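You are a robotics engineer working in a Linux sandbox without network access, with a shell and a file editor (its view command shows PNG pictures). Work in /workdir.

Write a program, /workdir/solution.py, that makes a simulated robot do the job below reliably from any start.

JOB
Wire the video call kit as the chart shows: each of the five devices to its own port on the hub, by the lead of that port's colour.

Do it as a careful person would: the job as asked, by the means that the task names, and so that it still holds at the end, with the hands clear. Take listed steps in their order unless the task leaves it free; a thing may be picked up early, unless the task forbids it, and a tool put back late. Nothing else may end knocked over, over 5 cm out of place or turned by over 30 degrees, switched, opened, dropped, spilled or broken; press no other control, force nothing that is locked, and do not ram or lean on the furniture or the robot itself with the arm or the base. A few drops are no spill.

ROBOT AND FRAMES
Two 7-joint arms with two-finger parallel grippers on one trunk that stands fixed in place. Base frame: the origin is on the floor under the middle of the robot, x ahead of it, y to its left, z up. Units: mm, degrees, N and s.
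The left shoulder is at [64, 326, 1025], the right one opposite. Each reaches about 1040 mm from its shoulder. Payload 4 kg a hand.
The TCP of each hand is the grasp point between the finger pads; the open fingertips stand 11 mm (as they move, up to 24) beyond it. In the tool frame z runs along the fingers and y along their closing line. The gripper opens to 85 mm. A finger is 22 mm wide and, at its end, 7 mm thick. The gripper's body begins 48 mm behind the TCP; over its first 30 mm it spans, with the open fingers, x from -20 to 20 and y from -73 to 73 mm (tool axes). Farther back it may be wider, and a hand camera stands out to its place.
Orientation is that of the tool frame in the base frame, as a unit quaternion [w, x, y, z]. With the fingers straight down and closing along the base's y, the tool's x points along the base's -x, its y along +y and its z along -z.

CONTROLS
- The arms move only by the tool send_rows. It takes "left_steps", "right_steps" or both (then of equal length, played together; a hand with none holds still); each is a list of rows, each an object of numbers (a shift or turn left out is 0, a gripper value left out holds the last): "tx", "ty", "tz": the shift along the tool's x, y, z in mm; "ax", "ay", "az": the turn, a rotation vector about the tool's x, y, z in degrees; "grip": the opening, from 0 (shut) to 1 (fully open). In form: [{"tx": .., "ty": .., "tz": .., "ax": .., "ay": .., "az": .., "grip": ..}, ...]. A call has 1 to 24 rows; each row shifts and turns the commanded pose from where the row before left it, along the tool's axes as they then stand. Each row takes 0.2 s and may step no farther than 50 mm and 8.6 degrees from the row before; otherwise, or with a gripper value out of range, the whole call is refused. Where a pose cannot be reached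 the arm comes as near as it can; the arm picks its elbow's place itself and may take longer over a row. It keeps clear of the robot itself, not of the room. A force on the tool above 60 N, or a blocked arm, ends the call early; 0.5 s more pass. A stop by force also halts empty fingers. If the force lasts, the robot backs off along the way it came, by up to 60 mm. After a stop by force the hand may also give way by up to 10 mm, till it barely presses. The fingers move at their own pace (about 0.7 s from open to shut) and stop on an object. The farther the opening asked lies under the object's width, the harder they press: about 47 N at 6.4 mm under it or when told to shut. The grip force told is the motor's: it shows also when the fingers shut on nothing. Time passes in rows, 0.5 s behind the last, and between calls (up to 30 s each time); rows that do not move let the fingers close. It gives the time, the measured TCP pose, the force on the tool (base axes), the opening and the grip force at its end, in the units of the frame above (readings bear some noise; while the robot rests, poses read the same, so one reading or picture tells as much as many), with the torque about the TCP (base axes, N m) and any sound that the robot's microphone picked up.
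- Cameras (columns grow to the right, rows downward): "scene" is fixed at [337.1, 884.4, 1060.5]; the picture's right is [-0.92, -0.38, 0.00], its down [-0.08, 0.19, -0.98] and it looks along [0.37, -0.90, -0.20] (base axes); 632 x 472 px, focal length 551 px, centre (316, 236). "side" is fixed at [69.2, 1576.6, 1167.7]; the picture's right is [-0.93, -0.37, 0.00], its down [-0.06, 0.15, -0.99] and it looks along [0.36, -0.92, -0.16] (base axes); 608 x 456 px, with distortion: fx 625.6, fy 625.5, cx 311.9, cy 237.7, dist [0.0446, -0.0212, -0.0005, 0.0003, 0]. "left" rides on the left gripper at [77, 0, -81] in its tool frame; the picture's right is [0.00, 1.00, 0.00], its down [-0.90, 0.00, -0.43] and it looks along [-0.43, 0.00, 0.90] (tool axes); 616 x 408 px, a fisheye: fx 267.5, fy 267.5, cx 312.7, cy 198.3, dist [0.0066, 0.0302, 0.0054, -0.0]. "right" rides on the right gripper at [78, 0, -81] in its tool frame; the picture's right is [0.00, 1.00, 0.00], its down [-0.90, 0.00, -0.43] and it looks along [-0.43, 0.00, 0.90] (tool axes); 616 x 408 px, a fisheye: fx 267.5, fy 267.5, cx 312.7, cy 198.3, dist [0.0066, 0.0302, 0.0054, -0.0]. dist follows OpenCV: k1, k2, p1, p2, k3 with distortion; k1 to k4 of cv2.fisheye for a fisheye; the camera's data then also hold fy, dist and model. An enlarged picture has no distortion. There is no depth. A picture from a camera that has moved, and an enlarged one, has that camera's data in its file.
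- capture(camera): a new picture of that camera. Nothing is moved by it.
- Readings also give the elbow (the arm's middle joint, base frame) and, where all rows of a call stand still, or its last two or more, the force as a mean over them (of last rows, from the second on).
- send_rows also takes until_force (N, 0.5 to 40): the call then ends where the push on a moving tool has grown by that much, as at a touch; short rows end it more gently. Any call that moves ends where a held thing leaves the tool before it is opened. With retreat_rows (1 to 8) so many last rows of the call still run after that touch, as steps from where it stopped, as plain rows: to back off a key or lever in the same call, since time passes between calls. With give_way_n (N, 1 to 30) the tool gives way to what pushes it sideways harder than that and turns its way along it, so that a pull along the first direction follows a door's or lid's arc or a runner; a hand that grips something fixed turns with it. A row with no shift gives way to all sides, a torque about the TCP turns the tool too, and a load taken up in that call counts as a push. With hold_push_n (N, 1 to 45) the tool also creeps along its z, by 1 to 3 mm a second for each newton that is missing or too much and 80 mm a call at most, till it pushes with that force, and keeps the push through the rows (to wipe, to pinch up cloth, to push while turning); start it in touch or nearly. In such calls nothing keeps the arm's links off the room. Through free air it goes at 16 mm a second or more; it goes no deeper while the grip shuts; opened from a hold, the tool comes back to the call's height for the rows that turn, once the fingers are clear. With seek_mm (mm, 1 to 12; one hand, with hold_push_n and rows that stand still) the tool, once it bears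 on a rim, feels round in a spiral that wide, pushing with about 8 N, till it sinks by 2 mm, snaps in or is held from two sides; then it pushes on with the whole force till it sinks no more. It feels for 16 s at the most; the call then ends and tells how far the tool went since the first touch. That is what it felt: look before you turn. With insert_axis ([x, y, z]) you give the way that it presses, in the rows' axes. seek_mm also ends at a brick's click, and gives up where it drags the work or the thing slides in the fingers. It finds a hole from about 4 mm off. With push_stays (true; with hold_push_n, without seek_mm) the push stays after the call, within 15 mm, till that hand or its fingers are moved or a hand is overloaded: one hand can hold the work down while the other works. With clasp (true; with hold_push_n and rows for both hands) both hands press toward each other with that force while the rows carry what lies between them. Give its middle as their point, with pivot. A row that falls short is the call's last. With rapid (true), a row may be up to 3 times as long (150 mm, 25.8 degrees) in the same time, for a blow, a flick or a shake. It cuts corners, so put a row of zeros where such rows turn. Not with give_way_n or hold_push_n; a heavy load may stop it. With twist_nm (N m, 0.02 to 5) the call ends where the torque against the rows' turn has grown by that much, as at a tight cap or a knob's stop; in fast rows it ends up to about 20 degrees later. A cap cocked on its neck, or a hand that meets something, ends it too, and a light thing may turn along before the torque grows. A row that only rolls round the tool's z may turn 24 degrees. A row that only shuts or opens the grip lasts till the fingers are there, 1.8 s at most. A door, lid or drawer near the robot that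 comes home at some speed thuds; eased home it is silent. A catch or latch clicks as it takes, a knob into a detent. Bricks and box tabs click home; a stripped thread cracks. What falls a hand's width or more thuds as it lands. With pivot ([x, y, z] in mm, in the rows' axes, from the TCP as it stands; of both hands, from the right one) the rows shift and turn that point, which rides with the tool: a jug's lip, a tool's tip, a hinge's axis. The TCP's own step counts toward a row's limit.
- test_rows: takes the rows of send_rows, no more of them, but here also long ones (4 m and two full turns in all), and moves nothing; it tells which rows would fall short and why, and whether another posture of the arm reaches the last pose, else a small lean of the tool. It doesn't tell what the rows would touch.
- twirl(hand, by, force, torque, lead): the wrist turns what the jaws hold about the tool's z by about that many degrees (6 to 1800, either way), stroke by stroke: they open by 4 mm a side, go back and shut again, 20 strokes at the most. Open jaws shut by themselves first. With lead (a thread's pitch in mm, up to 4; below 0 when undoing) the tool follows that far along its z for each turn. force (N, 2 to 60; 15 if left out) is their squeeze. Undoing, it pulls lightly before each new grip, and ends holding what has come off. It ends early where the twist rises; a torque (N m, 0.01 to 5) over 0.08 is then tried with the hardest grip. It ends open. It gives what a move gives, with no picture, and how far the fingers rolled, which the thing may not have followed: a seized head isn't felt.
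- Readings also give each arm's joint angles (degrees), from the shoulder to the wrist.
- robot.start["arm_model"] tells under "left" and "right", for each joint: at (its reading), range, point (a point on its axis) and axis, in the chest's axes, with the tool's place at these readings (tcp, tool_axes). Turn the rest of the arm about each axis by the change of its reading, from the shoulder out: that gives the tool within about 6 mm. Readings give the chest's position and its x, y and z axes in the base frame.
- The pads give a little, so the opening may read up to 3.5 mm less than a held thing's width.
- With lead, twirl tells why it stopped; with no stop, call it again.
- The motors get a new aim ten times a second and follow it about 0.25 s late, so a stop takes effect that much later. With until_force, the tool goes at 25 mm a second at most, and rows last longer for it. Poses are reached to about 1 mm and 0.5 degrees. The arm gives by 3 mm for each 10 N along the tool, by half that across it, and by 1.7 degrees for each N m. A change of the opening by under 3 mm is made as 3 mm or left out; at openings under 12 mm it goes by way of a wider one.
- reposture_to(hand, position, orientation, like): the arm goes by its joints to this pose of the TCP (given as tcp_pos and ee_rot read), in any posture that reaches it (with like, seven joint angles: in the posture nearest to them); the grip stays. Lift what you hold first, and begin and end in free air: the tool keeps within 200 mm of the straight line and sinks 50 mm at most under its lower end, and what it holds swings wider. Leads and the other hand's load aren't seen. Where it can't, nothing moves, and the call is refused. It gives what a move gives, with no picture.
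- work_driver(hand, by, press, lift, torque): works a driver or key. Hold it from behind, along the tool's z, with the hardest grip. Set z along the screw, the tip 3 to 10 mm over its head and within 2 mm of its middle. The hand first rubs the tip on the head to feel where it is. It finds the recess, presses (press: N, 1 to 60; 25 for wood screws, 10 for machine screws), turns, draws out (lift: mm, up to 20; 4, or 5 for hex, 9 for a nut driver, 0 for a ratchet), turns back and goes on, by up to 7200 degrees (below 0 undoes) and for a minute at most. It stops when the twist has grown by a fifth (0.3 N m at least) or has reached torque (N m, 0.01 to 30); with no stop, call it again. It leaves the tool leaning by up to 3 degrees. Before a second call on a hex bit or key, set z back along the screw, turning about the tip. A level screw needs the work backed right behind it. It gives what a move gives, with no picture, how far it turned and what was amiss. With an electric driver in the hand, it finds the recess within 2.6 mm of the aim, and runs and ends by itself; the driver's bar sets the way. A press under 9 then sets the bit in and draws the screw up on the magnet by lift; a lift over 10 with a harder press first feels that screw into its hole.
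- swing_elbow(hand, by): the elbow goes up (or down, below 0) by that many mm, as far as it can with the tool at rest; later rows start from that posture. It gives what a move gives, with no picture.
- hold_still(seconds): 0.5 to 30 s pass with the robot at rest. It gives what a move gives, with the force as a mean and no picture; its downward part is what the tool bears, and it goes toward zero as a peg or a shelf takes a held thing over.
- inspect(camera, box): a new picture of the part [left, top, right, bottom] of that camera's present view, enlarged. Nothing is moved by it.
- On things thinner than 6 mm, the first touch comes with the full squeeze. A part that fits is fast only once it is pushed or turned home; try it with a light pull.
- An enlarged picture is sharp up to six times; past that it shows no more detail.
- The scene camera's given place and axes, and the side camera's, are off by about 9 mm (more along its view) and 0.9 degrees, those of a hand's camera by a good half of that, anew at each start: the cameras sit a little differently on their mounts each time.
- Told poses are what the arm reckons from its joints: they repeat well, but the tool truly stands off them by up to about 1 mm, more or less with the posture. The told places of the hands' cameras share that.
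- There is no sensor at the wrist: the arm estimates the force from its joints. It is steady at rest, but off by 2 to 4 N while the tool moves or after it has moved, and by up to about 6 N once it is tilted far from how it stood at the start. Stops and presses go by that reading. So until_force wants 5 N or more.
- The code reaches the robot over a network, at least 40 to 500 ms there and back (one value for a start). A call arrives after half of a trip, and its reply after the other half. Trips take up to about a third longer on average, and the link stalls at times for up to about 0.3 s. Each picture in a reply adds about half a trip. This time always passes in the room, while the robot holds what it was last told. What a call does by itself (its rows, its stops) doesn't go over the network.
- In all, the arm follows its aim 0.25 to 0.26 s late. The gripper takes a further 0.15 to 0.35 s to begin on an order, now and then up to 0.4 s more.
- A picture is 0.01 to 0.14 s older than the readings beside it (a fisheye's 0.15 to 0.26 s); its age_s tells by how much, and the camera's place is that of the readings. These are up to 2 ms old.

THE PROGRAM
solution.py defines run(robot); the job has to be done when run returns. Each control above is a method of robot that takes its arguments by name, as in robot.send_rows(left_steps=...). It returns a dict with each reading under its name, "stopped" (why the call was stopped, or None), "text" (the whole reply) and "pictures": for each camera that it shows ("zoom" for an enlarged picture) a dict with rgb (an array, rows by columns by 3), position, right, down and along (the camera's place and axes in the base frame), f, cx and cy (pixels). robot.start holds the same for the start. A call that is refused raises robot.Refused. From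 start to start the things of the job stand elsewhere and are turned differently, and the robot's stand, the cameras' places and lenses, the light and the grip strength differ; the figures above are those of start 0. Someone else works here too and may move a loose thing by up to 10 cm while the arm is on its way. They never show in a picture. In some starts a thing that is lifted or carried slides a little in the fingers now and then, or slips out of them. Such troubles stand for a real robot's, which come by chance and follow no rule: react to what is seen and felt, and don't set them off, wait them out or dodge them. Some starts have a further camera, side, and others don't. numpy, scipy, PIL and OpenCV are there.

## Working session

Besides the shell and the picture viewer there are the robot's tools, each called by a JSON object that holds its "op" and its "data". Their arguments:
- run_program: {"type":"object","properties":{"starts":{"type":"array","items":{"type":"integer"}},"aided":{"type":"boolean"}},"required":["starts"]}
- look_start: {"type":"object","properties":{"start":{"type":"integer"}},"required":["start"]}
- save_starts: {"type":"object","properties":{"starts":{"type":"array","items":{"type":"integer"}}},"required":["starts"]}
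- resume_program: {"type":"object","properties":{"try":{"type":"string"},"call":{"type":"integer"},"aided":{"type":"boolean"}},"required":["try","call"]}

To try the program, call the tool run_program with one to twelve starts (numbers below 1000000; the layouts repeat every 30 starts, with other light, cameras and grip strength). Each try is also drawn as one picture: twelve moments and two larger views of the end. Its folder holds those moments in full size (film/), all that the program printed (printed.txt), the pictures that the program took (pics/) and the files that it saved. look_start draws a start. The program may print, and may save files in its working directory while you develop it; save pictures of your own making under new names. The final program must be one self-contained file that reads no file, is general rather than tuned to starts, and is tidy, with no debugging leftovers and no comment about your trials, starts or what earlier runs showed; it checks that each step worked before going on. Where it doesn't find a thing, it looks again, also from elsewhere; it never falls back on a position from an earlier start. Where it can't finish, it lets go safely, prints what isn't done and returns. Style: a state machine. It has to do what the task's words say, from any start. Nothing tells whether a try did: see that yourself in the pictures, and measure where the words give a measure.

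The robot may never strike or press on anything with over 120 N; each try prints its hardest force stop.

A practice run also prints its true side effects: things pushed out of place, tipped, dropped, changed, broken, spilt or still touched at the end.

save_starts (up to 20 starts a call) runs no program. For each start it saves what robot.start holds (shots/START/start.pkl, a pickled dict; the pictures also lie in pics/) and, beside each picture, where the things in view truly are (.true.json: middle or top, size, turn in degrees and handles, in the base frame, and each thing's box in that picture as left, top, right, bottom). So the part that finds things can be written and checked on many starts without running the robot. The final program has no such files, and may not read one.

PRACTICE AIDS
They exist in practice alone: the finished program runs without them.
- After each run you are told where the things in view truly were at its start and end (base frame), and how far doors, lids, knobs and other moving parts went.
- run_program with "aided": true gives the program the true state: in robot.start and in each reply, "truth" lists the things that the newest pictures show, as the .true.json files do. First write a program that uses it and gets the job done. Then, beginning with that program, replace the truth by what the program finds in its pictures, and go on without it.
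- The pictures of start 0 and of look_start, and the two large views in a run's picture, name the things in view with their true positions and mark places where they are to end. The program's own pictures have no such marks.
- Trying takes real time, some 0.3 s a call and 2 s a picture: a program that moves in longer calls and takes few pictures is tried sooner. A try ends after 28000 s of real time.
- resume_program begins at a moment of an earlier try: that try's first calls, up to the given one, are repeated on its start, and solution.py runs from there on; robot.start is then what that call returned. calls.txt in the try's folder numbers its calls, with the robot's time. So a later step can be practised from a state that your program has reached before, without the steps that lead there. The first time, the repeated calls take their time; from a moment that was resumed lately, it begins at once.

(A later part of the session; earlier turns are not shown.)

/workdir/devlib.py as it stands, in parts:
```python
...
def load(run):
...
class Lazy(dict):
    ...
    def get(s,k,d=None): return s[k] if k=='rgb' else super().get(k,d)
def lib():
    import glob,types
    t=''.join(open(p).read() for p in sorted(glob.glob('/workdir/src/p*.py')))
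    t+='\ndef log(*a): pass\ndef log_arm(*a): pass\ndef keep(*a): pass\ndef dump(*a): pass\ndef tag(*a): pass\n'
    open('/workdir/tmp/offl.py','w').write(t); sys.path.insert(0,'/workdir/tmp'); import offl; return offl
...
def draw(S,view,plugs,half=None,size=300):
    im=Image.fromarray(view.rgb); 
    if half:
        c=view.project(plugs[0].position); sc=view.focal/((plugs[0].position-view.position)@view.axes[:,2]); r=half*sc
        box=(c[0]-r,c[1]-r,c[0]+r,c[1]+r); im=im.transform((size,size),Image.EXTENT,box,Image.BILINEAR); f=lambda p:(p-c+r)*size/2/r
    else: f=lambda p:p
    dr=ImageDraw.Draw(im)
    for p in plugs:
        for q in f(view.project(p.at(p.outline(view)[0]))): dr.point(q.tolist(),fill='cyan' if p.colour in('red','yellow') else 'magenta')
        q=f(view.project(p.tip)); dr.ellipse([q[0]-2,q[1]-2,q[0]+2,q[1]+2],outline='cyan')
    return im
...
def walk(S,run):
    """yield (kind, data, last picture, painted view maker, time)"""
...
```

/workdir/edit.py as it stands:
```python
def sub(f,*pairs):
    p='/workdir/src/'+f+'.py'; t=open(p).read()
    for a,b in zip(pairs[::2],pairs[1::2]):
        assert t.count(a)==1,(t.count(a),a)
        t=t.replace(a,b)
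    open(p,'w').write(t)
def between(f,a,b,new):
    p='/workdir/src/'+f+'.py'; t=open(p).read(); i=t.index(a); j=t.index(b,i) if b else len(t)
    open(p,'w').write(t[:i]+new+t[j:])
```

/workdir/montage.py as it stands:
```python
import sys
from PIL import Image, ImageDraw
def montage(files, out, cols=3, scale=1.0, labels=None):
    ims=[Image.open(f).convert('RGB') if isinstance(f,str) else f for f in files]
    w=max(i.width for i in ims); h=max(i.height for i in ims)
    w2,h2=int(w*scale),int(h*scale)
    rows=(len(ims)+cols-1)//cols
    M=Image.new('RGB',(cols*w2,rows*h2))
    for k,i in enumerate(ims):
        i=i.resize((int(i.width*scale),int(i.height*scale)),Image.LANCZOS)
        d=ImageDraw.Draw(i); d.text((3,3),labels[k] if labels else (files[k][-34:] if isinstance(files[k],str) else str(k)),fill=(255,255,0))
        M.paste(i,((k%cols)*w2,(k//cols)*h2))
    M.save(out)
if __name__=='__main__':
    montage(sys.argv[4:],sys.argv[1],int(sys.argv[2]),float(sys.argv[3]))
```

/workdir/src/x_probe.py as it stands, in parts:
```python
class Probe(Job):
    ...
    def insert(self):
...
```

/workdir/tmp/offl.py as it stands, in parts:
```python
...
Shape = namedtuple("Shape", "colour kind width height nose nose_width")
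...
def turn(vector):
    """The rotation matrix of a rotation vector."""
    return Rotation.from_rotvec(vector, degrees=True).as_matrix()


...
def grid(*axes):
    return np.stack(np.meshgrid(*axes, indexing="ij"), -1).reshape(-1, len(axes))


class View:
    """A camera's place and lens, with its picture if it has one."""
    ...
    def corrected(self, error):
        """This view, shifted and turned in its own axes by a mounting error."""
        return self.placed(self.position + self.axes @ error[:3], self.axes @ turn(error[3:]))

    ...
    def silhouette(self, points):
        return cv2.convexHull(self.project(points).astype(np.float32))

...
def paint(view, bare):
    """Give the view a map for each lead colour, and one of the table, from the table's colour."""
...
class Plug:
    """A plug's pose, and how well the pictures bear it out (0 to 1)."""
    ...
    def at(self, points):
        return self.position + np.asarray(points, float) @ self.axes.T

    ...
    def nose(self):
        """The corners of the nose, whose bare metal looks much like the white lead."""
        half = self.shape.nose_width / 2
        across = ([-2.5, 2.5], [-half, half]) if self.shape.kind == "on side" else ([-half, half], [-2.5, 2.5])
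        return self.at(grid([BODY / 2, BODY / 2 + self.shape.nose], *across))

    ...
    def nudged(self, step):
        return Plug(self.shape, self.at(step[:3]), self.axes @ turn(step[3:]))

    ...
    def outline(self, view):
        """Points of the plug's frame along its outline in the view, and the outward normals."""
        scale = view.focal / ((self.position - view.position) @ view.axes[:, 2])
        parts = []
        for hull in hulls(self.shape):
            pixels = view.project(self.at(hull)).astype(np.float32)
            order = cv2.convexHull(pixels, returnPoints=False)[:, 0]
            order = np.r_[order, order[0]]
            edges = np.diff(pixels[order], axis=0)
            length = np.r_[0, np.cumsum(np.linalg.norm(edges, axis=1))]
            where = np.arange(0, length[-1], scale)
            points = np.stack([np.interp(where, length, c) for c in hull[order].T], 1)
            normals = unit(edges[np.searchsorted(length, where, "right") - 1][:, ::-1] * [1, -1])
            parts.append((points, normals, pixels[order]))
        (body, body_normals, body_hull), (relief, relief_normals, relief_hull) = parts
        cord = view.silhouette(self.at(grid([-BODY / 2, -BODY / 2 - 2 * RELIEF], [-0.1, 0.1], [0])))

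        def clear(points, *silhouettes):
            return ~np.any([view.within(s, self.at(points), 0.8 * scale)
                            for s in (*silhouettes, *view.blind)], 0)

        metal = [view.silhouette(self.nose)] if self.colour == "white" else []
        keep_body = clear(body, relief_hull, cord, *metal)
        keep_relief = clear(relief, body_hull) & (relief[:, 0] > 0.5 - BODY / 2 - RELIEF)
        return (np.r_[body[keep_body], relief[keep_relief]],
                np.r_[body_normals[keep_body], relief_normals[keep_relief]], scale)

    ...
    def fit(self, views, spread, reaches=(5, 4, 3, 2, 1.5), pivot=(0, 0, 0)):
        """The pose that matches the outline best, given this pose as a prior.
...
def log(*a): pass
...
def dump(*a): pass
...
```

```bash
cd /workdir; cat > tmp/mkaim.py <<'EOF'
from devlib import *
import glob
S=lib(); out=[]
for run in sorted(os.path.basename(r) for r in glob.glob('runs/01[678]*')):
    prev=None
    for k,d,last,view,t in walk(S,run):
        if k=='held' and last['tag']=='AIM':
            e=S.Plug(S.Shape(*d['shape']),d['position'],d['axes']); mid=e.at([(e.shape.nose-10)/2,0,0])
            tr=[x for x in last['truth'] or [] if x['name']==e.colour+' plug']
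            if not tr: continue
            x=min(tr,key=lambda x:np.linalg.norm(x['centre']-mid))
            key=(e.colour,round(mid[1]/30),last['hand'])
            if key==prev or np.linalg.norm(x['centre']-mid)>9: continue
            prev=key; v=view(); rgb=v.rgb
            out.append(dict(run=run,t=t,pic={k:v for k,v in dict(last['pic']).items()},file=last['file'],error=last['error'],pose=last['pose'],opening=last['opening'],shape=d['shape'],position=d['position'],axes=d['axes'],truth=x,bare=view.__closure__[[c for c in view.__code__.co_freevars].index('bare')].cell_contents[last['hand']]))
pickle.dump(out,open('tmp/aimset.pkl','wb')); print(len(out))
EOF
./py tmp/mkaim.py; cat > tmp/evaim.py <<'EOF'
from devlib import *
S=lib(); A=pickle.load(open('tmp/aimset.pkl','rb'))
def mk(a):
    v=S.paint(S.View(Lazy(a['pic'],a['file'])).corrected(a['error']),a['bare']); position,axes=a['pose']
    v.blind=[v.silhouette(position+S.grid([-11,11],side*(a['opening']/2+np.array([-0.5,7])),[-14,S.TIP])@axes.T) for side in(-1,1)]
    sh=S.Shape(*a['shape']); x=a['truth']; e=S.Plug(sh,a['position'],a['axes'])
    pitch=x['tilt']-90
    R=e.axes@S.turn((e.pitch-pitch)*S.Y); tr=S.Plug(sh,np.array(x['centre'])-R[:,0]*(sh.nose-10)/2,R)
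    return v,tr
if __name__=='__main__':
    res={}; ims=[]
    for a in A:
        v,tr=mk(a); piv=(15+tr.shape.nose)*S.X
        p=tr.fit([v],(0.1,3,3,4,0.3,3),(3,2,1.5),piv)
        q=p.fit([v],(0.1,1,3,3,4,2),(2,1.5,1.5),piv)
        res.setdefault(tr.colour,[]).append([q.pitch-tr.pitch,(q.tip-tr.tip)[2],(p.tip-tr.tip)[2],q.score,p.score])
        if len([1 for c,_ in ims if c==tr.colour])<3 and a['run'] not in [r for c,r in [(c,i.info.get('r')) for c,i in ims] if c==tr.colour]:
            im=draw(S,v,[p],26,380).rotate(180); im.info['r']=a['run']; ims.append((tr.colour,im))
    for c,r in res.items():
        r=np.array(r); print(c,len(r),'pitch err %.1f +- %.1f  tipz free %.2f +- %.2f  tipz fixed %.2f +- %.2f scores %.2f %.2f'%(np.median(r[:,0]),r[:,0].std(),np.median(r[:,1]),r[:,1].std(),np.median(r[:,2]),r[:,2].std(),r[:,3].mean(),r[:,4].mean()))
    ims.sort(key=lambda e:e[0]); montage([i for c,i in ims if c in('blue','white','green','red')],'tmp/m.png',4,1,['']*15)
EOF
./py tmp/evaim.py
```

```text
167
green 39 pitch err -0.6 +- 0.5  tipz free -0.15 +- 0.60  tipz fixed 0.19 +- 0.62 scores 1.00 1.00
blue 37 pitch err 2.3 +- 1.8  tipz free 1.51 +- 1.37  tipz fixed 0.63 +- 0.78 scores 0.93 0.89
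white 33 pitch err -0.2 +- 0.6  tipz free 0.51 +- 0.80  tipz fixed 0.56 +- 0.94 scores 0.98 0.97
yellow 30 pitch err -0.5 +- 0.5  tipz free -0.55 +- 0.54  tipz fixed -0.18 +- 0.56 scores 0.98 0.98
red 28 pitch err 0.1 +- 0.3  tipz free 0.58 +- 0.60  tipz fixed 0.58 +- 0.62 scores 1.00 1.00
```

View /workdir/tmp/m.png

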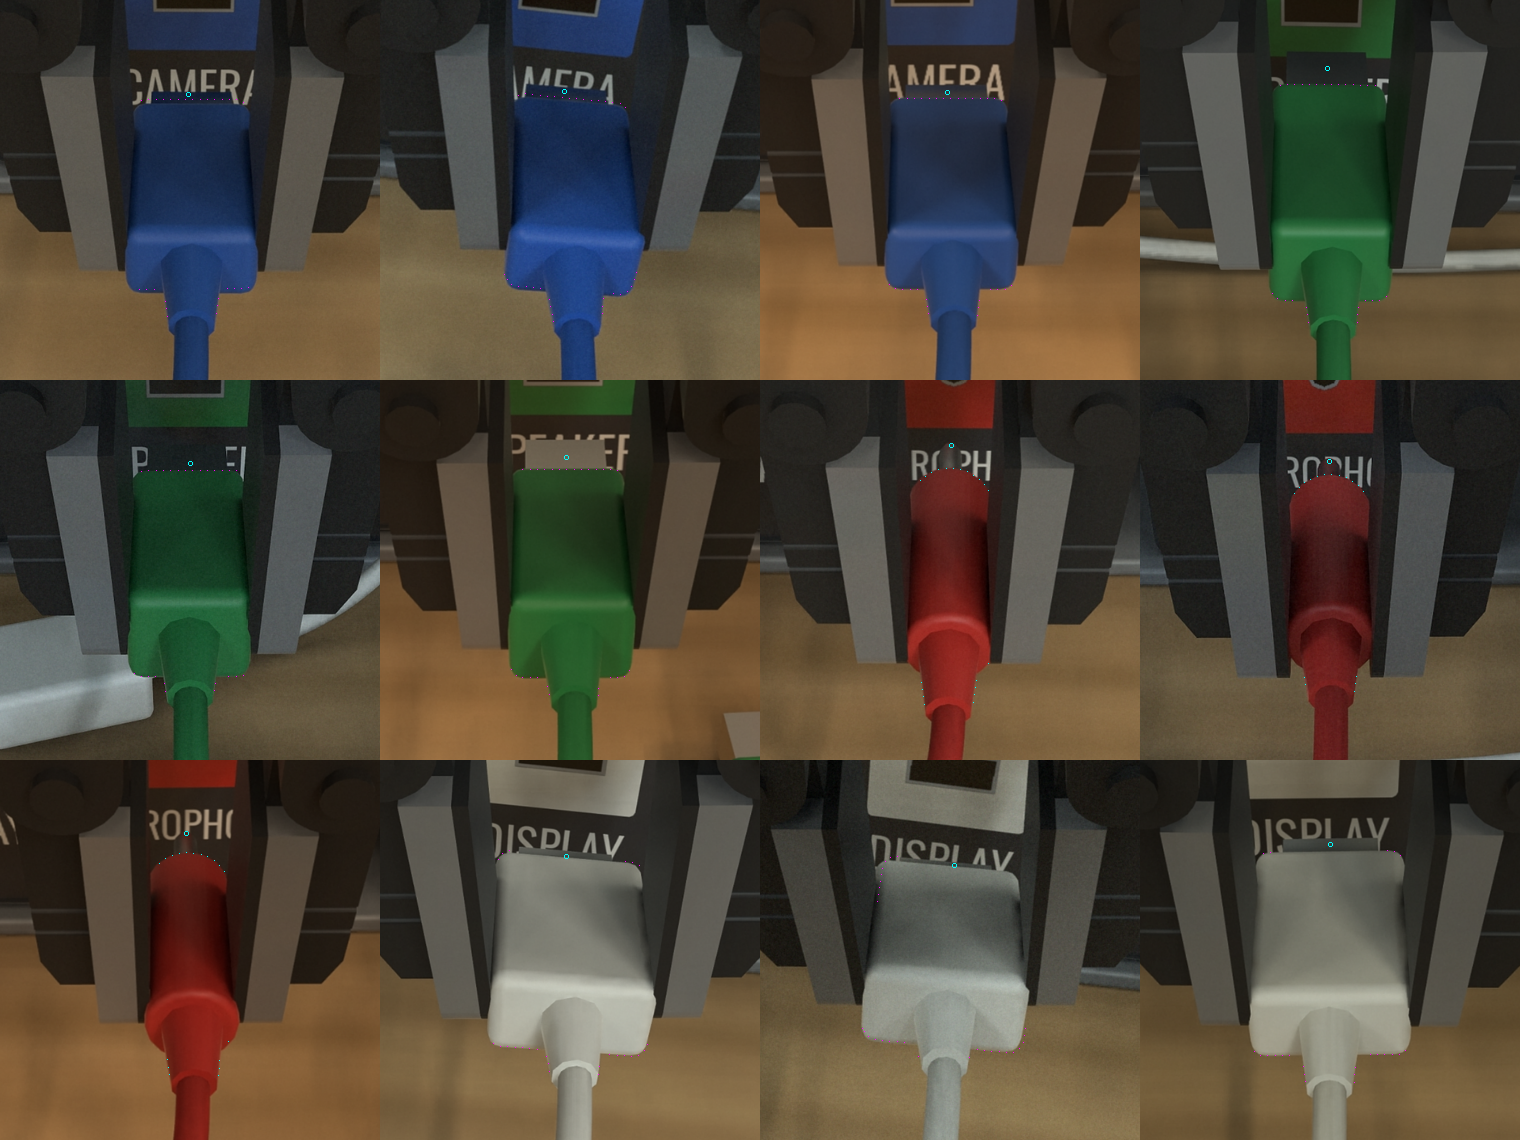

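```bash
cd /workdir; ./py - <<'EOF'
from edit import *
sub('p3_vision','''        metal = [view.silhouette(self.nose)] if self.colour == "white" else []
''','''        metal = [view.silhouette(self.nose)] if self.colour in ("white", "blue") else []
''','''"""The corners of the nose, whose bare metal looks much like the white lead."""''','''"""The corners of the nose, whose bare metal can look like the white or the blue lead."""''')
EOF
cat > tmp/evaim2.py <<'EOF'
sys_=__import__('sys'); sys_.path.insert(0,'/workdir/tmp')
from evaim import *
res={}
for a in A:
    v,tr=mk(a); piv=(15+tr.shape.nose)*S.X
    p=tr.fit([v],(0.1,3,3,4,0.3,3),(3,2,1.5),piv); row=[]
    for sp in (4,10):
      for off in (0,6,-6):
        s=p.nudged(np.array([0,0,0,0,-off,0.])); s=S.Plug(s.shape,s.position,s.axes); s=s.fit([v],(3,3,1,4,0.3,3),(3,2,1.5))
        ray=s.tip-v.position; s=S.Plug(s.shape,s.position+ray/ray[0]*(p.tip-s.tip)[0],s.axes)
        q=s.fit([v],(0.1,1,3,3,sp,2),(3,2,1.5,1.5),piv)
        row+=[q.pitch-tr.pitch,(q.tip-p.tip)[2]]
    res.setdefault(tr.colour,[]).append(row)
for c,r in res.items():
    r=np.array(r); print('%-6s'%c,' | '.join('%.1f±%.1f z%.1f±%.1f'%(np.median(r[:,i]),r[:,i].std(),np.median(r[:,i+1]),r[:,i+1].std()) for i in range(0,12,2)))
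EOF
./py tmp/evaim2.py
```

```text
green  -0.6±0.5 z-0.2±0.2 | 1.3±0.6 z0.4±0.2 | -2.2±0.5 z-0.9±0.2 | -0.7±0.6 z-0.2±0.2 | 0.1±0.6 z-0.1±0.2 | -1.2±0.6 z-0.5±0.2
blue   -0.5±0.3 z-0.2±0.2 | 4.1±0.3 z2.2±0.2 | -4.0±0.4 z-2.3±0.2 | -0.7±0.4 z-0.3±0.2 | 2.4±0.5 z1.2±0.3 | -2.5±0.6 z-1.5±0.3
white  -0.2±0.6 z-0.1±0.3 | 4.1±1.2 z2.2±0.7 | -2.7±0.5 z-1.6±0.3 | -0.2±0.7 z-0.1±0.3 | 2.7±1.7 z1.2±1.0 | -1.4±0.8 z-0.9±0.4
yellow -0.5±0.5 z-0.2±0.2 | 1.5±0.9 z0.4±0.3 | -1.8±0.6 z-0.9±0.2 | -0.5±0.6 z-0.2±0.2 | 0.3±0.8 z0.0±0.3 | -1.0±0.6 z-0.5±0.2
red    0.0±0.3 z0.0±0.1 | 4.2±0.6 z1.3±0.2 | -4.9±0.4 z-1.6±0.1 | 0.1±0.5 z0.1±0.1 | 2.7±0.8 z0.8±0.2 | -3.5±1.1 z-1.1±0.3
```

```bash
cd /workdir; sed -i 's/for sp in (4,10)/for sp in (20,40)/; s/(0.1,1,3,3,sp,2)/(0.1,1,sp\/2,3,sp,2)/' tmp/evaim2.py; ./py tmp/evaim2.py; grep -n "nose" src/p1_base.py | head -3; W=150 ./lg 018_start335 560 760 | grep -E "gauge|ENTER|PRESS|TRIAL"
```

```text
green  -0.7±0.6 z-0.3±0.2 | -0.4±0.6 z-0.3±0.3 | -0.7±0.7 z-0.3±0.2 | -0.7±0.7 z-0.3±0.2 | -0.4±0.6 z-0.3±0.3 | -0.7±0.7 z-0.3±0.2
blue   -0.9±0.5 z-0.4±0.2 | 0.1±0.7 z-0.2±0.4 | -1.1±0.5 z-0.8±0.2 | -0.9±0.5 z-0.4±0.3 | -0.1±0.7 z-0.3±0.4 | -0.9±0.5 z-0.7±0.3
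white  -0.3±0.9 z-0.1±0.4 | 0.8±1.9 z0.2±1.1 | -0.3±1.0 z-0.3±0.4 | -0.3±0.9 z-0.1±0.5 | 0.7±1.9 z0.1±1.1 | -0.4±1.0 z-0.4±0.4
yellow -0.6±0.7 z-0.2±0.2 | -0.0±0.7 z-0.2±0.3 | -0.5±0.6 z-0.3±0.2 | -0.6±0.7 z-0.2±0.2 | -0.2±0.7 z-0.2±0.3 | -0.4±0.7 z-0.3±0.3
red    0.1±0.6 z0.0±0.2 | 1.2±0.6 z0.3±0.2 | -1.0±1.3 z-0.4±0.4 | 0.1±0.7 z0.0±0.2 | 0.8±0.7 z0.1±0.2 | -0.1±1.1 z-0.1±0.3
4:middle of the body, x toward the nose and z up. The ports stand in a row and face the robot.
16:Shape = namedtuple("Shape", "colour kind width height nose nose_width")
 580 gauge blue short 2.1 hole [0.0, -0.1, -0.91] tip [-2.1 -0.1 0.8] turn [ 0.1 1.9 -0.2] score 0.95
 580 == ENTER
 580 TRIAL blue 6 (-1, -1, -3, -3, -2)
 589 ENTER blue 0 depth 0.9 off [0.5 0.4] [ 0. -0.1 -0.6]
 609 gauge blue short 2.8 hole [0.0, 0.0, -0.37] tip [-2.8 -0.2 1.4] turn [0.7 2.4 0.1] score 0.93
 609 == ENTER
 619 ENTER blue 1 depth 0.4 off [ 0.6 -0.1] [-0.8 -0.8 -0.6]
 638 gauge blue short -0.4 hole [0.0, -0.3, -0.51] tip [ 0.4 0. -0.3] turn [ 0.2 -0. 0. ] score 0.93
 638 == ENTER
 646 ENTER blue 2 depth 0.7 off [-0.2 1.8] [-0.4 -0.5 0.4]
 665 gauge blue short 0.6 hole [0.0, 0.26, 0.43] tip [-0.6 0. 0.2] turn [-0.5 0.6 -0. ] score 0.97
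 665 == ENTER
 677 ENTER blue 3 depth 0.4 off [ 0.2 -3. ] [-0.1 0.9 -0.2]
 697 gauge blue short -0.8 hole [0.0, -0.31, -1.21] tip [ 0.8 0. -0.4] turn [ 0.3 -0.5 0. ] score 0.97
 697 == ENTER
 706 ENTER blue 4 depth 0.5 off [-0.2 -0.8] [1.5 0.3 1.5]
 725 gauge blue short 0.9 hole [0.0, 0.27, 0.87] tip [-0.9 0. 0.5] turn [-1. 0.5 -0. ] score 0.98
 725 == ENTER
 738 ENTER blue 5 depth 0.6 off [ 0.5 -0.6] [-1.3 -0.1 0. ]
```

```bash
cd /workdir; cat > tmp/probe2.py <<'EOF'
import re,sys,glob,numpy as np
for f in sorted(glob.glob('/workdir/runs/017*/log.txt')):
    R={}
    for l in open(f):
        if ' PROBE ' not in l: continue
        w=l.split(); off,rot,a,b,ang=[eval(x) for x in re.findall(r'\[[^\]]*\]',l)]
        if w[4] in('z','y','again'): R.setdefault(w[2],[]).append(a+b)
    for c,r in R.items():
        r=np.array(r); face=np.percentile(r[:,3],25); d=r[:,3]-face; deep=d>max(0.8*d.max(),1.5)
        if d.max()>12 or not deep.any(): continue
        cen=np.median(r[deep,4:6],0); o=np.where(d[:,None]>0.7,r[:,1:3],r[:,4:6])-cen
        print(f[23:26],c,'centre',cen.round(1),'face %.1f'%face)
        for name,m in(('deep',deep),('part',~deep&(d>0.7)),('miss',(d<=0.7)&(np.abs(o).max(1)<3.2))):
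            print('    ',name,' '.join('%.1f,%.1f'%tuple(x)+('>%.1f'%e if name=='part' else '') for x,e in zip(o[m],d[m])))
EOF
./py tmp/probe2.py | grep -A3 -E "blue|white|341 green"
```

```text
335 blue centre [-0.1  2.3] face 2.7
     deep 0.4,-4.1 -0.3,-0.3 0.2,1.3 -0.1,2.4
     part -0.2,-4.9>1.5 -0.5,-1.2>2.5
     miss 0.1,-2.9 -3.1,0.3 -3.2,-1.1 -1.6,0.1 -1.3,-1.2 -0.1,0.1 -0.7,-0.5 0.4,-0.5 1.4,-0.6 1.7,-0.4 2.3,-0.8 2.9,-1.3 -0.3,-0.8
--
335 white centre [-0.  -1.5] face 2.4
     deep 0.5,1.4 0.3,2.1 0.1,-0.4
     part -0.3,-1.1>2.3 0.2,0.2>2.4 -1.1,0.7>2.4 2.0,1.7>1.1
     miss 0.3,-0.3 -0.4,2.8 -3.0,-0.3 -2.6,1.1 -2.1,0.6 -0.8,0.7 -0.2,-0.1 2.6,0.9 2.4,0.1 2.7,0.8
336 white centre [ 0.2 -0.6] face 0.6
     deep -0.8,-0.3 -1.0,-0.8 -1.0,0.9 -1.9,-0.1 0.8,0.2
     part -1.5,3.1>0.9 0.4,-1.2>1.1
     miss -1.0,0.1 -2.9,0.3 -2.0,0.5 -2.2,-0.5 -0.0,0.6 -0.3,0.2 0.8,0.4 2.9,-0.8 3.2,0.1
--
336 blue centre [0.8 0.1] face 3.0
     deep -0.8,-2.3 -0.4,-0.5 -1.5,2.3 -0.4,-0.9 -1.0,-0.8 0.5,0.1 -0.3,-0.4
     part -0.7,-1.2>1.8 1.7,0.0>1.3
     miss -0.5,-2.3 -0.4,0.9 -1.7,2.9 -2.8,0.0 -2.0,0.1 -2.2,-1.1 -0.7,0.8 2.4,-0.2 2.8,-0.6
341 green centre [ 0.1 -0.4] face 0.8
     deep -1.3,-1.1 0.6,-0.2
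     part -0.5,-2.3>1.9 -0.9,-3.3>1.2 -0.8,-0.5>4.7 -0.7,0.3>2.3 0.3,2.4>2.9 0.4,-1.0>2.0 1.9,-1.3>3.0 -1.6,-0.5>4.5
     miss -2.3,-0.3 -1.9,-0.3 -2.2,-2.1 2.3,-0.3 2.1,-0.1
--
343 blue centre [0.4 1.7] face 2.7
     deep -0.3,0.7 -0.8,2.7 0.6,-0.6
     part -0.2,-3.2>1.8 0.5,-2.2>1.6 -0.1,-1.8>1.6 -0.1,-1.1>1.8 0.3,1.3>1.5 0.6,-0.8>1.8 -0.2,-1.2>1.5
     miss -3.0,-0.4 -2.3,-0.8 -0.4,0.1 -0.6,-1.6 -0.8,-0.8 1.6,-1.4 2.6,-1.2 2.1,0.4
343 white centre [-0.1 -0.7] face 3.3
     deep 0.8,-2.1 0.5,0.2 -0.8,-0.3 -0.9,-0.2 1.9,0.5 0.9,0.8
     part 0.6,2.1>1.0 -0.8,0.3>1.1 0.7,-0.4>2.1
     miss -0.8,0.5 -0.1,-0.5 -2.4,1.0 -2.6,0.1 -1.6,0.2 2.4,-1.1 3.2,0.1
```

```bash
cd /workdir && wc -l src/*.py && cat src/p1_base.py
```

```text
   18 src/dev.py
  320 src/p1_base.py
  199 src/p2_kit.py
  273 src/p3_vision.py
  355 src/p4_plan.py
  431 src/p5_job.py
   72 src/x_collect.py
   36 src/x_inject.py
   43 src/x_probe.py
   35 src/x_seek.py
   13 src/x_side.py
 1795 total
"""Wire a video call kit: every lead joins the two ports that bear its colour.

Lengths are in mm and angles in degrees, in the base frame. A plug's frame has its origin in the
middle of the body, x toward the nose and z up. The ports stand in a row and face the robot.
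"""
from collections import Counter, namedtuple
from enum import Enum, auto
from functools import lru_cache, partial
from itertools import product

import cv2
import numpy as np
from scipy.optimize import least_squares
from scipy.spatial.transform import Rotation

Shape = namedtuple("Shape", "colour kind width height nose nose_width")
SHAPES = {shape.colour: shape for shape in (
    Shape("red", "round", 12, 12, 14, 3.5),
    Shape("green", "flat", 16, 14, 13, 11.7),
    Shape("blue", "flat", 17, 11, 9, 12),
    Shape("yellow", "flat", 16, 14, 13, 11.7),
    Shape("white", "flat", 21, 12, 9, 14),
)}
COLOURS = list(SHAPES)
BODY, RELIEF, CORD = 30.0, 10.0, 4.0   # lengths of a plug's body and strain relief; cord diameter
FRAME = np.array([30.0, 22.0])         # the coloured frame round a port
PORT_HEIGHT = 41.8                     # of the ports over the table
KIT_HEIGHT = 135.0                     # of the tallest front among the devices
SLACK = 210.0                          # by which a cord is longer than the way between its ports
FULL_OPENING = 85.0
TIP = 24.0                             # nearly shut fingertips beyond the TCP
X, Y, Z = np.eye(3)


# ---------------------------------------------------------------- geometry

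def unit(v):
    return v / (np.linalg.norm(v, axis=-1, keepdims=True) + 1e-12)


def turn(vector):
    """The rotation matrix of a rotation vector."""
    return Rotation.from_rotvec(vector, degrees=True).as_matrix()


def turn_between(a, b):
    """The rotation vector, in a's axes, that takes a to b."""
    return Rotation.from_matrix(a.T @ b).as_rotvec(degrees=True)


def wrap(angle):
    return (angle + 180) % 360 - 180


def heading(v):
    return np.degrees(np.arctan2(v[1], v[0]))


def tool_axes(yaw=0.0, tilt=0.0, lean=0.0):
    """Fingers down, camera behind them; tilted back toward the camera, leant to the right."""
    return turn(yaw * Z) @ turn(lean * X) @ turn(-tilt * Y) @ np.diag([-1.0, 1.0, -1.0])


def grid(*axes):
    return np.stack(np.meshgrid(*axes, indexing="ij"), -1).reshape(-1, len(axes))


class View:
    """A camera's place and lens, with its picture if it has one."""

    def __init__(self, data):
        self.rgb = data.get("rgb")
        self.position = np.array(data["position"], float)
        u, _, v = np.linalg.svd(np.array([data["right"], data["down"], data["along"]], float).T)
        self.axes = u @ v
        self.focal = data["f"]
        self.centre = np.array([data["cx"], data["cy"]], float)
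        self.fisheye = data["dist"] if data.get("model") == "fisheye" else None
        self.blind = []

    def placed(self, position, axes):
        view = object.__new__(View)
        view.__dict__.update(self.__dict__, position=position, axes=axes)
        return view

    def corrected(self, error):
        """This view, shifted and turned in its own axes by a mounting error."""
        return self.placed(self.position + self.axes @ error[:3], self.axes @ turn(error[3:]))

    def project(self, points):
        c = (points - self.position) @ self.axes
        if self.fisheye is None:
            return self.centre + self.focal * c[..., :2] / np.maximum(c[..., 2:], 1e-3)
        angle = np.arctan2(np.linalg.norm(c[..., :2], axis=-1, keepdims=True), c[..., 2:])
        radius = angle * np.polyval([*self.fisheye[::-1], 1], angle ** 2)
        return self.centre + self.focal * radius * unit(c[..., :2])

    def sees(self, points, margin=0):
        pixels = self.project(points)
        return ((pixels > margin) & (pixels < np.array(self.rgb.shape[1::-1]) - margin)).all(-1)

    def silhouette(self, points):
        return cv2.convexHull(self.project(points).astype(np.float32))

    def within(self, silhouette, points, margin=0.0):
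        return np.array([cv2.pointPolygonTest(silhouette, pixel, True) > -margin
                         for pixel in self.project(points).tolist()], bool)

    def sample(self, image, points):
        """The image's values at a two-dimensional array of points."""
        pixels = np.clip(self.project(points) - 0.5, -9, 9999).astype(np.float32)
        return cv2.remap(image, pixels, None, cv2.INTER_LINEAR)


# ---------------------------------------------------------------- arms

class Arm:
    """One arm with its gripper and camera. Rows continue from the aim, so the aim is tracked."""

    def __init__(self, robot, name, readings):
        self.robot, self.name, self.readings = robot, name, readings
        self.sounds = ""
        self.side = 1 if name == "left" else -1
        self.read_model(readings["arm_model"][name])
        self.aim = self.pose
        position, axes = self.pose
        lens = View(readings["pictures"][name])
        self.mount = lens.placed(axes.T @ (lens.position - position), axes.T @ lens.axes)
        self.mount_error = np.zeros(6)

    def read_model(self, model):
        """Link lengths and joint senses, from the arm stretched out with all joints at zero."""
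        chest = np.array(self.readings["chest axes"]).T
        origin = np.array(self.readings["chest position"])
        points = np.array([*model["point"], model["tcp"]]) @ chest.T + origin
        axes = unit(np.array([*model["axis"], *model["tool_axes"]]) @ chest.T)
        for i, angle in enumerate(model["at"]):
            back = turn(-angle * axes[i])
            points[i + 1:] = (points[i + 1:] - points[i]) @ back.T + points[i]
            axes[i + 1:] = axes[i + 1:] @ back.T
        self.shoulder = np.array([*points[0, :2], points[1, 2]])
        self.upper, self.fore, self.hand = np.diff(points[1::2, 2])
        self.sense = np.ones(7)
        self.sense[::2] = np.sign(axes[:7:2, 2])
        self.zero_axes = axes[7:].T
        self.limits = np.array(model["range"]) + [4, -4]

    @property
    def pose(self):
        w, x, y, z = self.readings[self.name + "_ee_rot"]
        return (np.array(self.readings[self.name + "_tcp_pos"], float),
                Rotation.from_quat([x, y, z, w]).as_matrix())

    @property
    def joints(self):
        return np.array(self.readings[self.name + "_joint angles"])

    @property
    def flipped(self):
        return bool(self.joints[5] < 0)

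    @property
    def force(self):
        return np.array(self.readings[self.name + "_ft_force"])

    @property
    def opening(self):
        return self.readings[self.name + "_grip_width"]

    def note(self, reply):
        self.readings = reply
        self.sounds += str(reply.get("heard", ""))

    def heard(self, sound):
        """Whether this sound came since it was last asked for."""
        came, self.sounds = sound in self.sounds, self.sounds.replace(sound, "")
        return came

    def spare_reach(self, position, axes):
        wrist = position - self.hand * axes[:, 2]
        return self.upper + self.fore - np.linalg.norm(wrist - self.shoulder)

    def posture(self, position, axes, flipped, swivels=(45, 60, 30, 75)):
        """Joint angles for a pose, elbow up and out; None if it is out of reach."""
        if self.spare_reach(position, axes) < 8:
            return None
        wrist = position - self.hand * axes[:, 2] - self.shoulder
        distance, toward = np.linalg.norm(wrist), unit(wrist)
        along = (self.upper ** 2 - self.fore ** 2 + distance ** 2) / (2 * distance)
        up = unit(Z - toward[2] * toward) * np.sqrt(max(self.upper ** 2 - along ** 2, 0))
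        for swivel in swivels:
            elbow = along * toward + turn(-self.side * swivel * toward) @ up
            frame, angles = np.eye(3), []
            for link in (elbow, wrist - elbow, axes[:, 2]):
                v = frame.T @ unit(link)
                angles += [heading(v), np.degrees(np.arccos(np.clip(v[2], -1, 1)))]
                frame = frame @ turn(angles[-2] * Z) @ turn(angles[-1] * Y)
            angles.append(heading((frame.T @ axes @ self.zero_axes.T)[:, 0]))
            if flipped:
                angles[4:] = angles[4] + 180, -angles[5], angles[6] + 180
            angles = wrap(np.array(angles) * self.sense)
            if (angles > self.limits[:, 0]).all() and (angles < self.limits[:, 1]).all():
                return angles
        return None

    def can_follow(self, poses, flipped):
        """Whether the arm reaches all along these poses with its wrist this way round."""
        if any(self.spare_reach(*pose) < 12 for pose in poses):
            return False
        last = None
        for (position, axes), (goal, goal_axes) in zip(poses, poses[1:]):
            rotation = turn_between(axes, goal_axes)
            for share in np.linspace(0, 1, int(np.linalg.norm(rotation) / 25) + 2):
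                angles = self.posture(position + share * (goal - position),
                                      axes @ turn(share * rotation), flipped)
                if angles is None or (last is not None and np.abs(angles - last).max() > 180):
                    return False
                last = angles
        return True

    def arrived(self, within=4.0):
        (position, axes), (aim, aim_axes) = self.pose, self.aim
        return (np.linalg.norm(position - aim) < within
                and np.linalg.norm(turn_between(axes, aim_axes)) < within)

    def jump(self, position, axes, flipped=None):
        """Go through free air by the joints; the wrist stays as it is unless told or forced."""
        for flip in ((self.flipped, not self.flipped) if flipped is None else (flipped,)):
            like = self.posture(position, axes, flip)
            if like is None:
                continue
            x, y, z, w = Rotation.from_matrix(axes).as_quat().tolist()
            try:
                self.note(self.robot.reposture_to(
                    hand=self.name, position=position.tolist(), orientation=[w, x, y, z],
                    like=like.tolist()))
            except self.robot.Refused as refusal:
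                log("refused", self.name, position, refusal)  #DEV
                continue
            self.aim = self.pose if self.readings["stopped"] else (position, axes)
            log_arm("jump", self)  #DEV
            return not self.readings["stopped"] and self.arrived()
        return False

    def send(self, rows, aims, **options):
        """Play rows that lead through these aims. A touch leaves the aim on the rows' line."""
        self.note(self.robot.send_rows(**{self.name + "_steps": rows}, **options))
        stopped = self.readings["stopped"]
        if not stopped:
            self.aim = aims[-1]
        elif "row's line" in stopped:
            line = [(a + share * (b - a), axes @ turn(share * turn_between(axes, next_axes)))
                    for (a, axes), (b, next_axes) in zip([self.aim, *aims], aims)
                    for share in np.linspace(0, 1, 20)]
            self.aim = min(line, key=lambda pose: np.linalg.norm(pose[0] - self.pose[0]))
        else:
            self.aim = self.pose
        log_arm("rows %d %s" % (len(rows), options or ""), self)  #DEV
        return not stopped

    def move(self, *poses, step=40.0, opening=None, **options):
        """Move along straight lines through the poses. False if the move was stopped."""
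        rows, aims = [], []
        position, axes = self.aim
        for goal, goal_axes in poses:
            shift, rotation = goal - position, turn_between(axes, goal_axes)
            count = int(max(np.linalg.norm(shift) / step, np.linalg.norm(rotation) / 8)) + 1
            for _ in range(count):
                values = (np.r_[axes.T @ shift, rotation] / count).tolist()
                rows.append(dict(zip(("tx", "ty", "tz", "ax", "ay", "az"), values)))
                position, axes = position + shift / count, axes @ turn(rotation / count)
                aims.append((position, axes))
        if opening is not None:
            rows[0]["grip"] = float(opening / FULL_OPENING)
        return all(self.send(rows[first:first + 24], aims[first:first + 24], **options)
                   for first in range(0, len(rows), 24))

    def settle(self, pose, step=10.0):
        """Move to a pose in free air, and take out what the readings then show to be amiss."""
        self.move(pose, step=step)
        for _ in range(2):
            shift, rotation = pose[0] - self.pose[0], turn_between(self.pose[1], pose[1])
            if np.linalg.norm(shift) > 0.7 or np.linalg.norm(rotation) > 0.7:
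                self.move((self.aim[0] + 0.8 * shift, self.aim[1] @ turn(0.8 * rotation)))

    def shift(self, by, **options):
        return self.move((self.aim[0] + by, self.aim[1]), **options)

    def grip(self, opening):
        self.send([{"grip": float(opening / FULL_OPENING)}], [self.aim])
        return self.opening

    def rest(self, seconds=0.5):
        self.note(self.robot.hold_still(seconds=seconds))

    def camera(self, position, axes):
        """The hand camera as it stands with the tool at this pose."""
        told = self.mount.placed(position + axes @ self.mount.position, axes @ self.mount.axes)
        return told.corrected(self.mount_error)

    def facing(self, target, axes, distance, pitch=0.0):
        """The TCP's place from which the camera sees the target so far ahead of its middle."""
        camera = self.camera(np.zeros(3), axes)
        return target - distance * camera.axes @ turn(-pitch * X)[:, 2] - camera.position

    def zoom(self, points):
        """An enlarged picture of the points, with the camera's place as told; None if unseen."""
        pixels = self.camera(*self.pose).project(points)
        size = self.mount.rgb.shape[1::-1]
        low, high = np.clip(pixels.min(0), 0, size), np.clip(pixels.max(0), 0, size)
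        if min(high - low) < 12:
            return None
        box = [int(v) for v in (*low, *np.ceil(high))]
        reply = self.robot.inspect(camera=self.name, box=box)
        keep(self, reply)  #DEV
        return View(reply["pictures"]["zoom"])

    def look(self, points):
        view = self.zoom(points)
        return view and view.corrected(self.mount_error)
```

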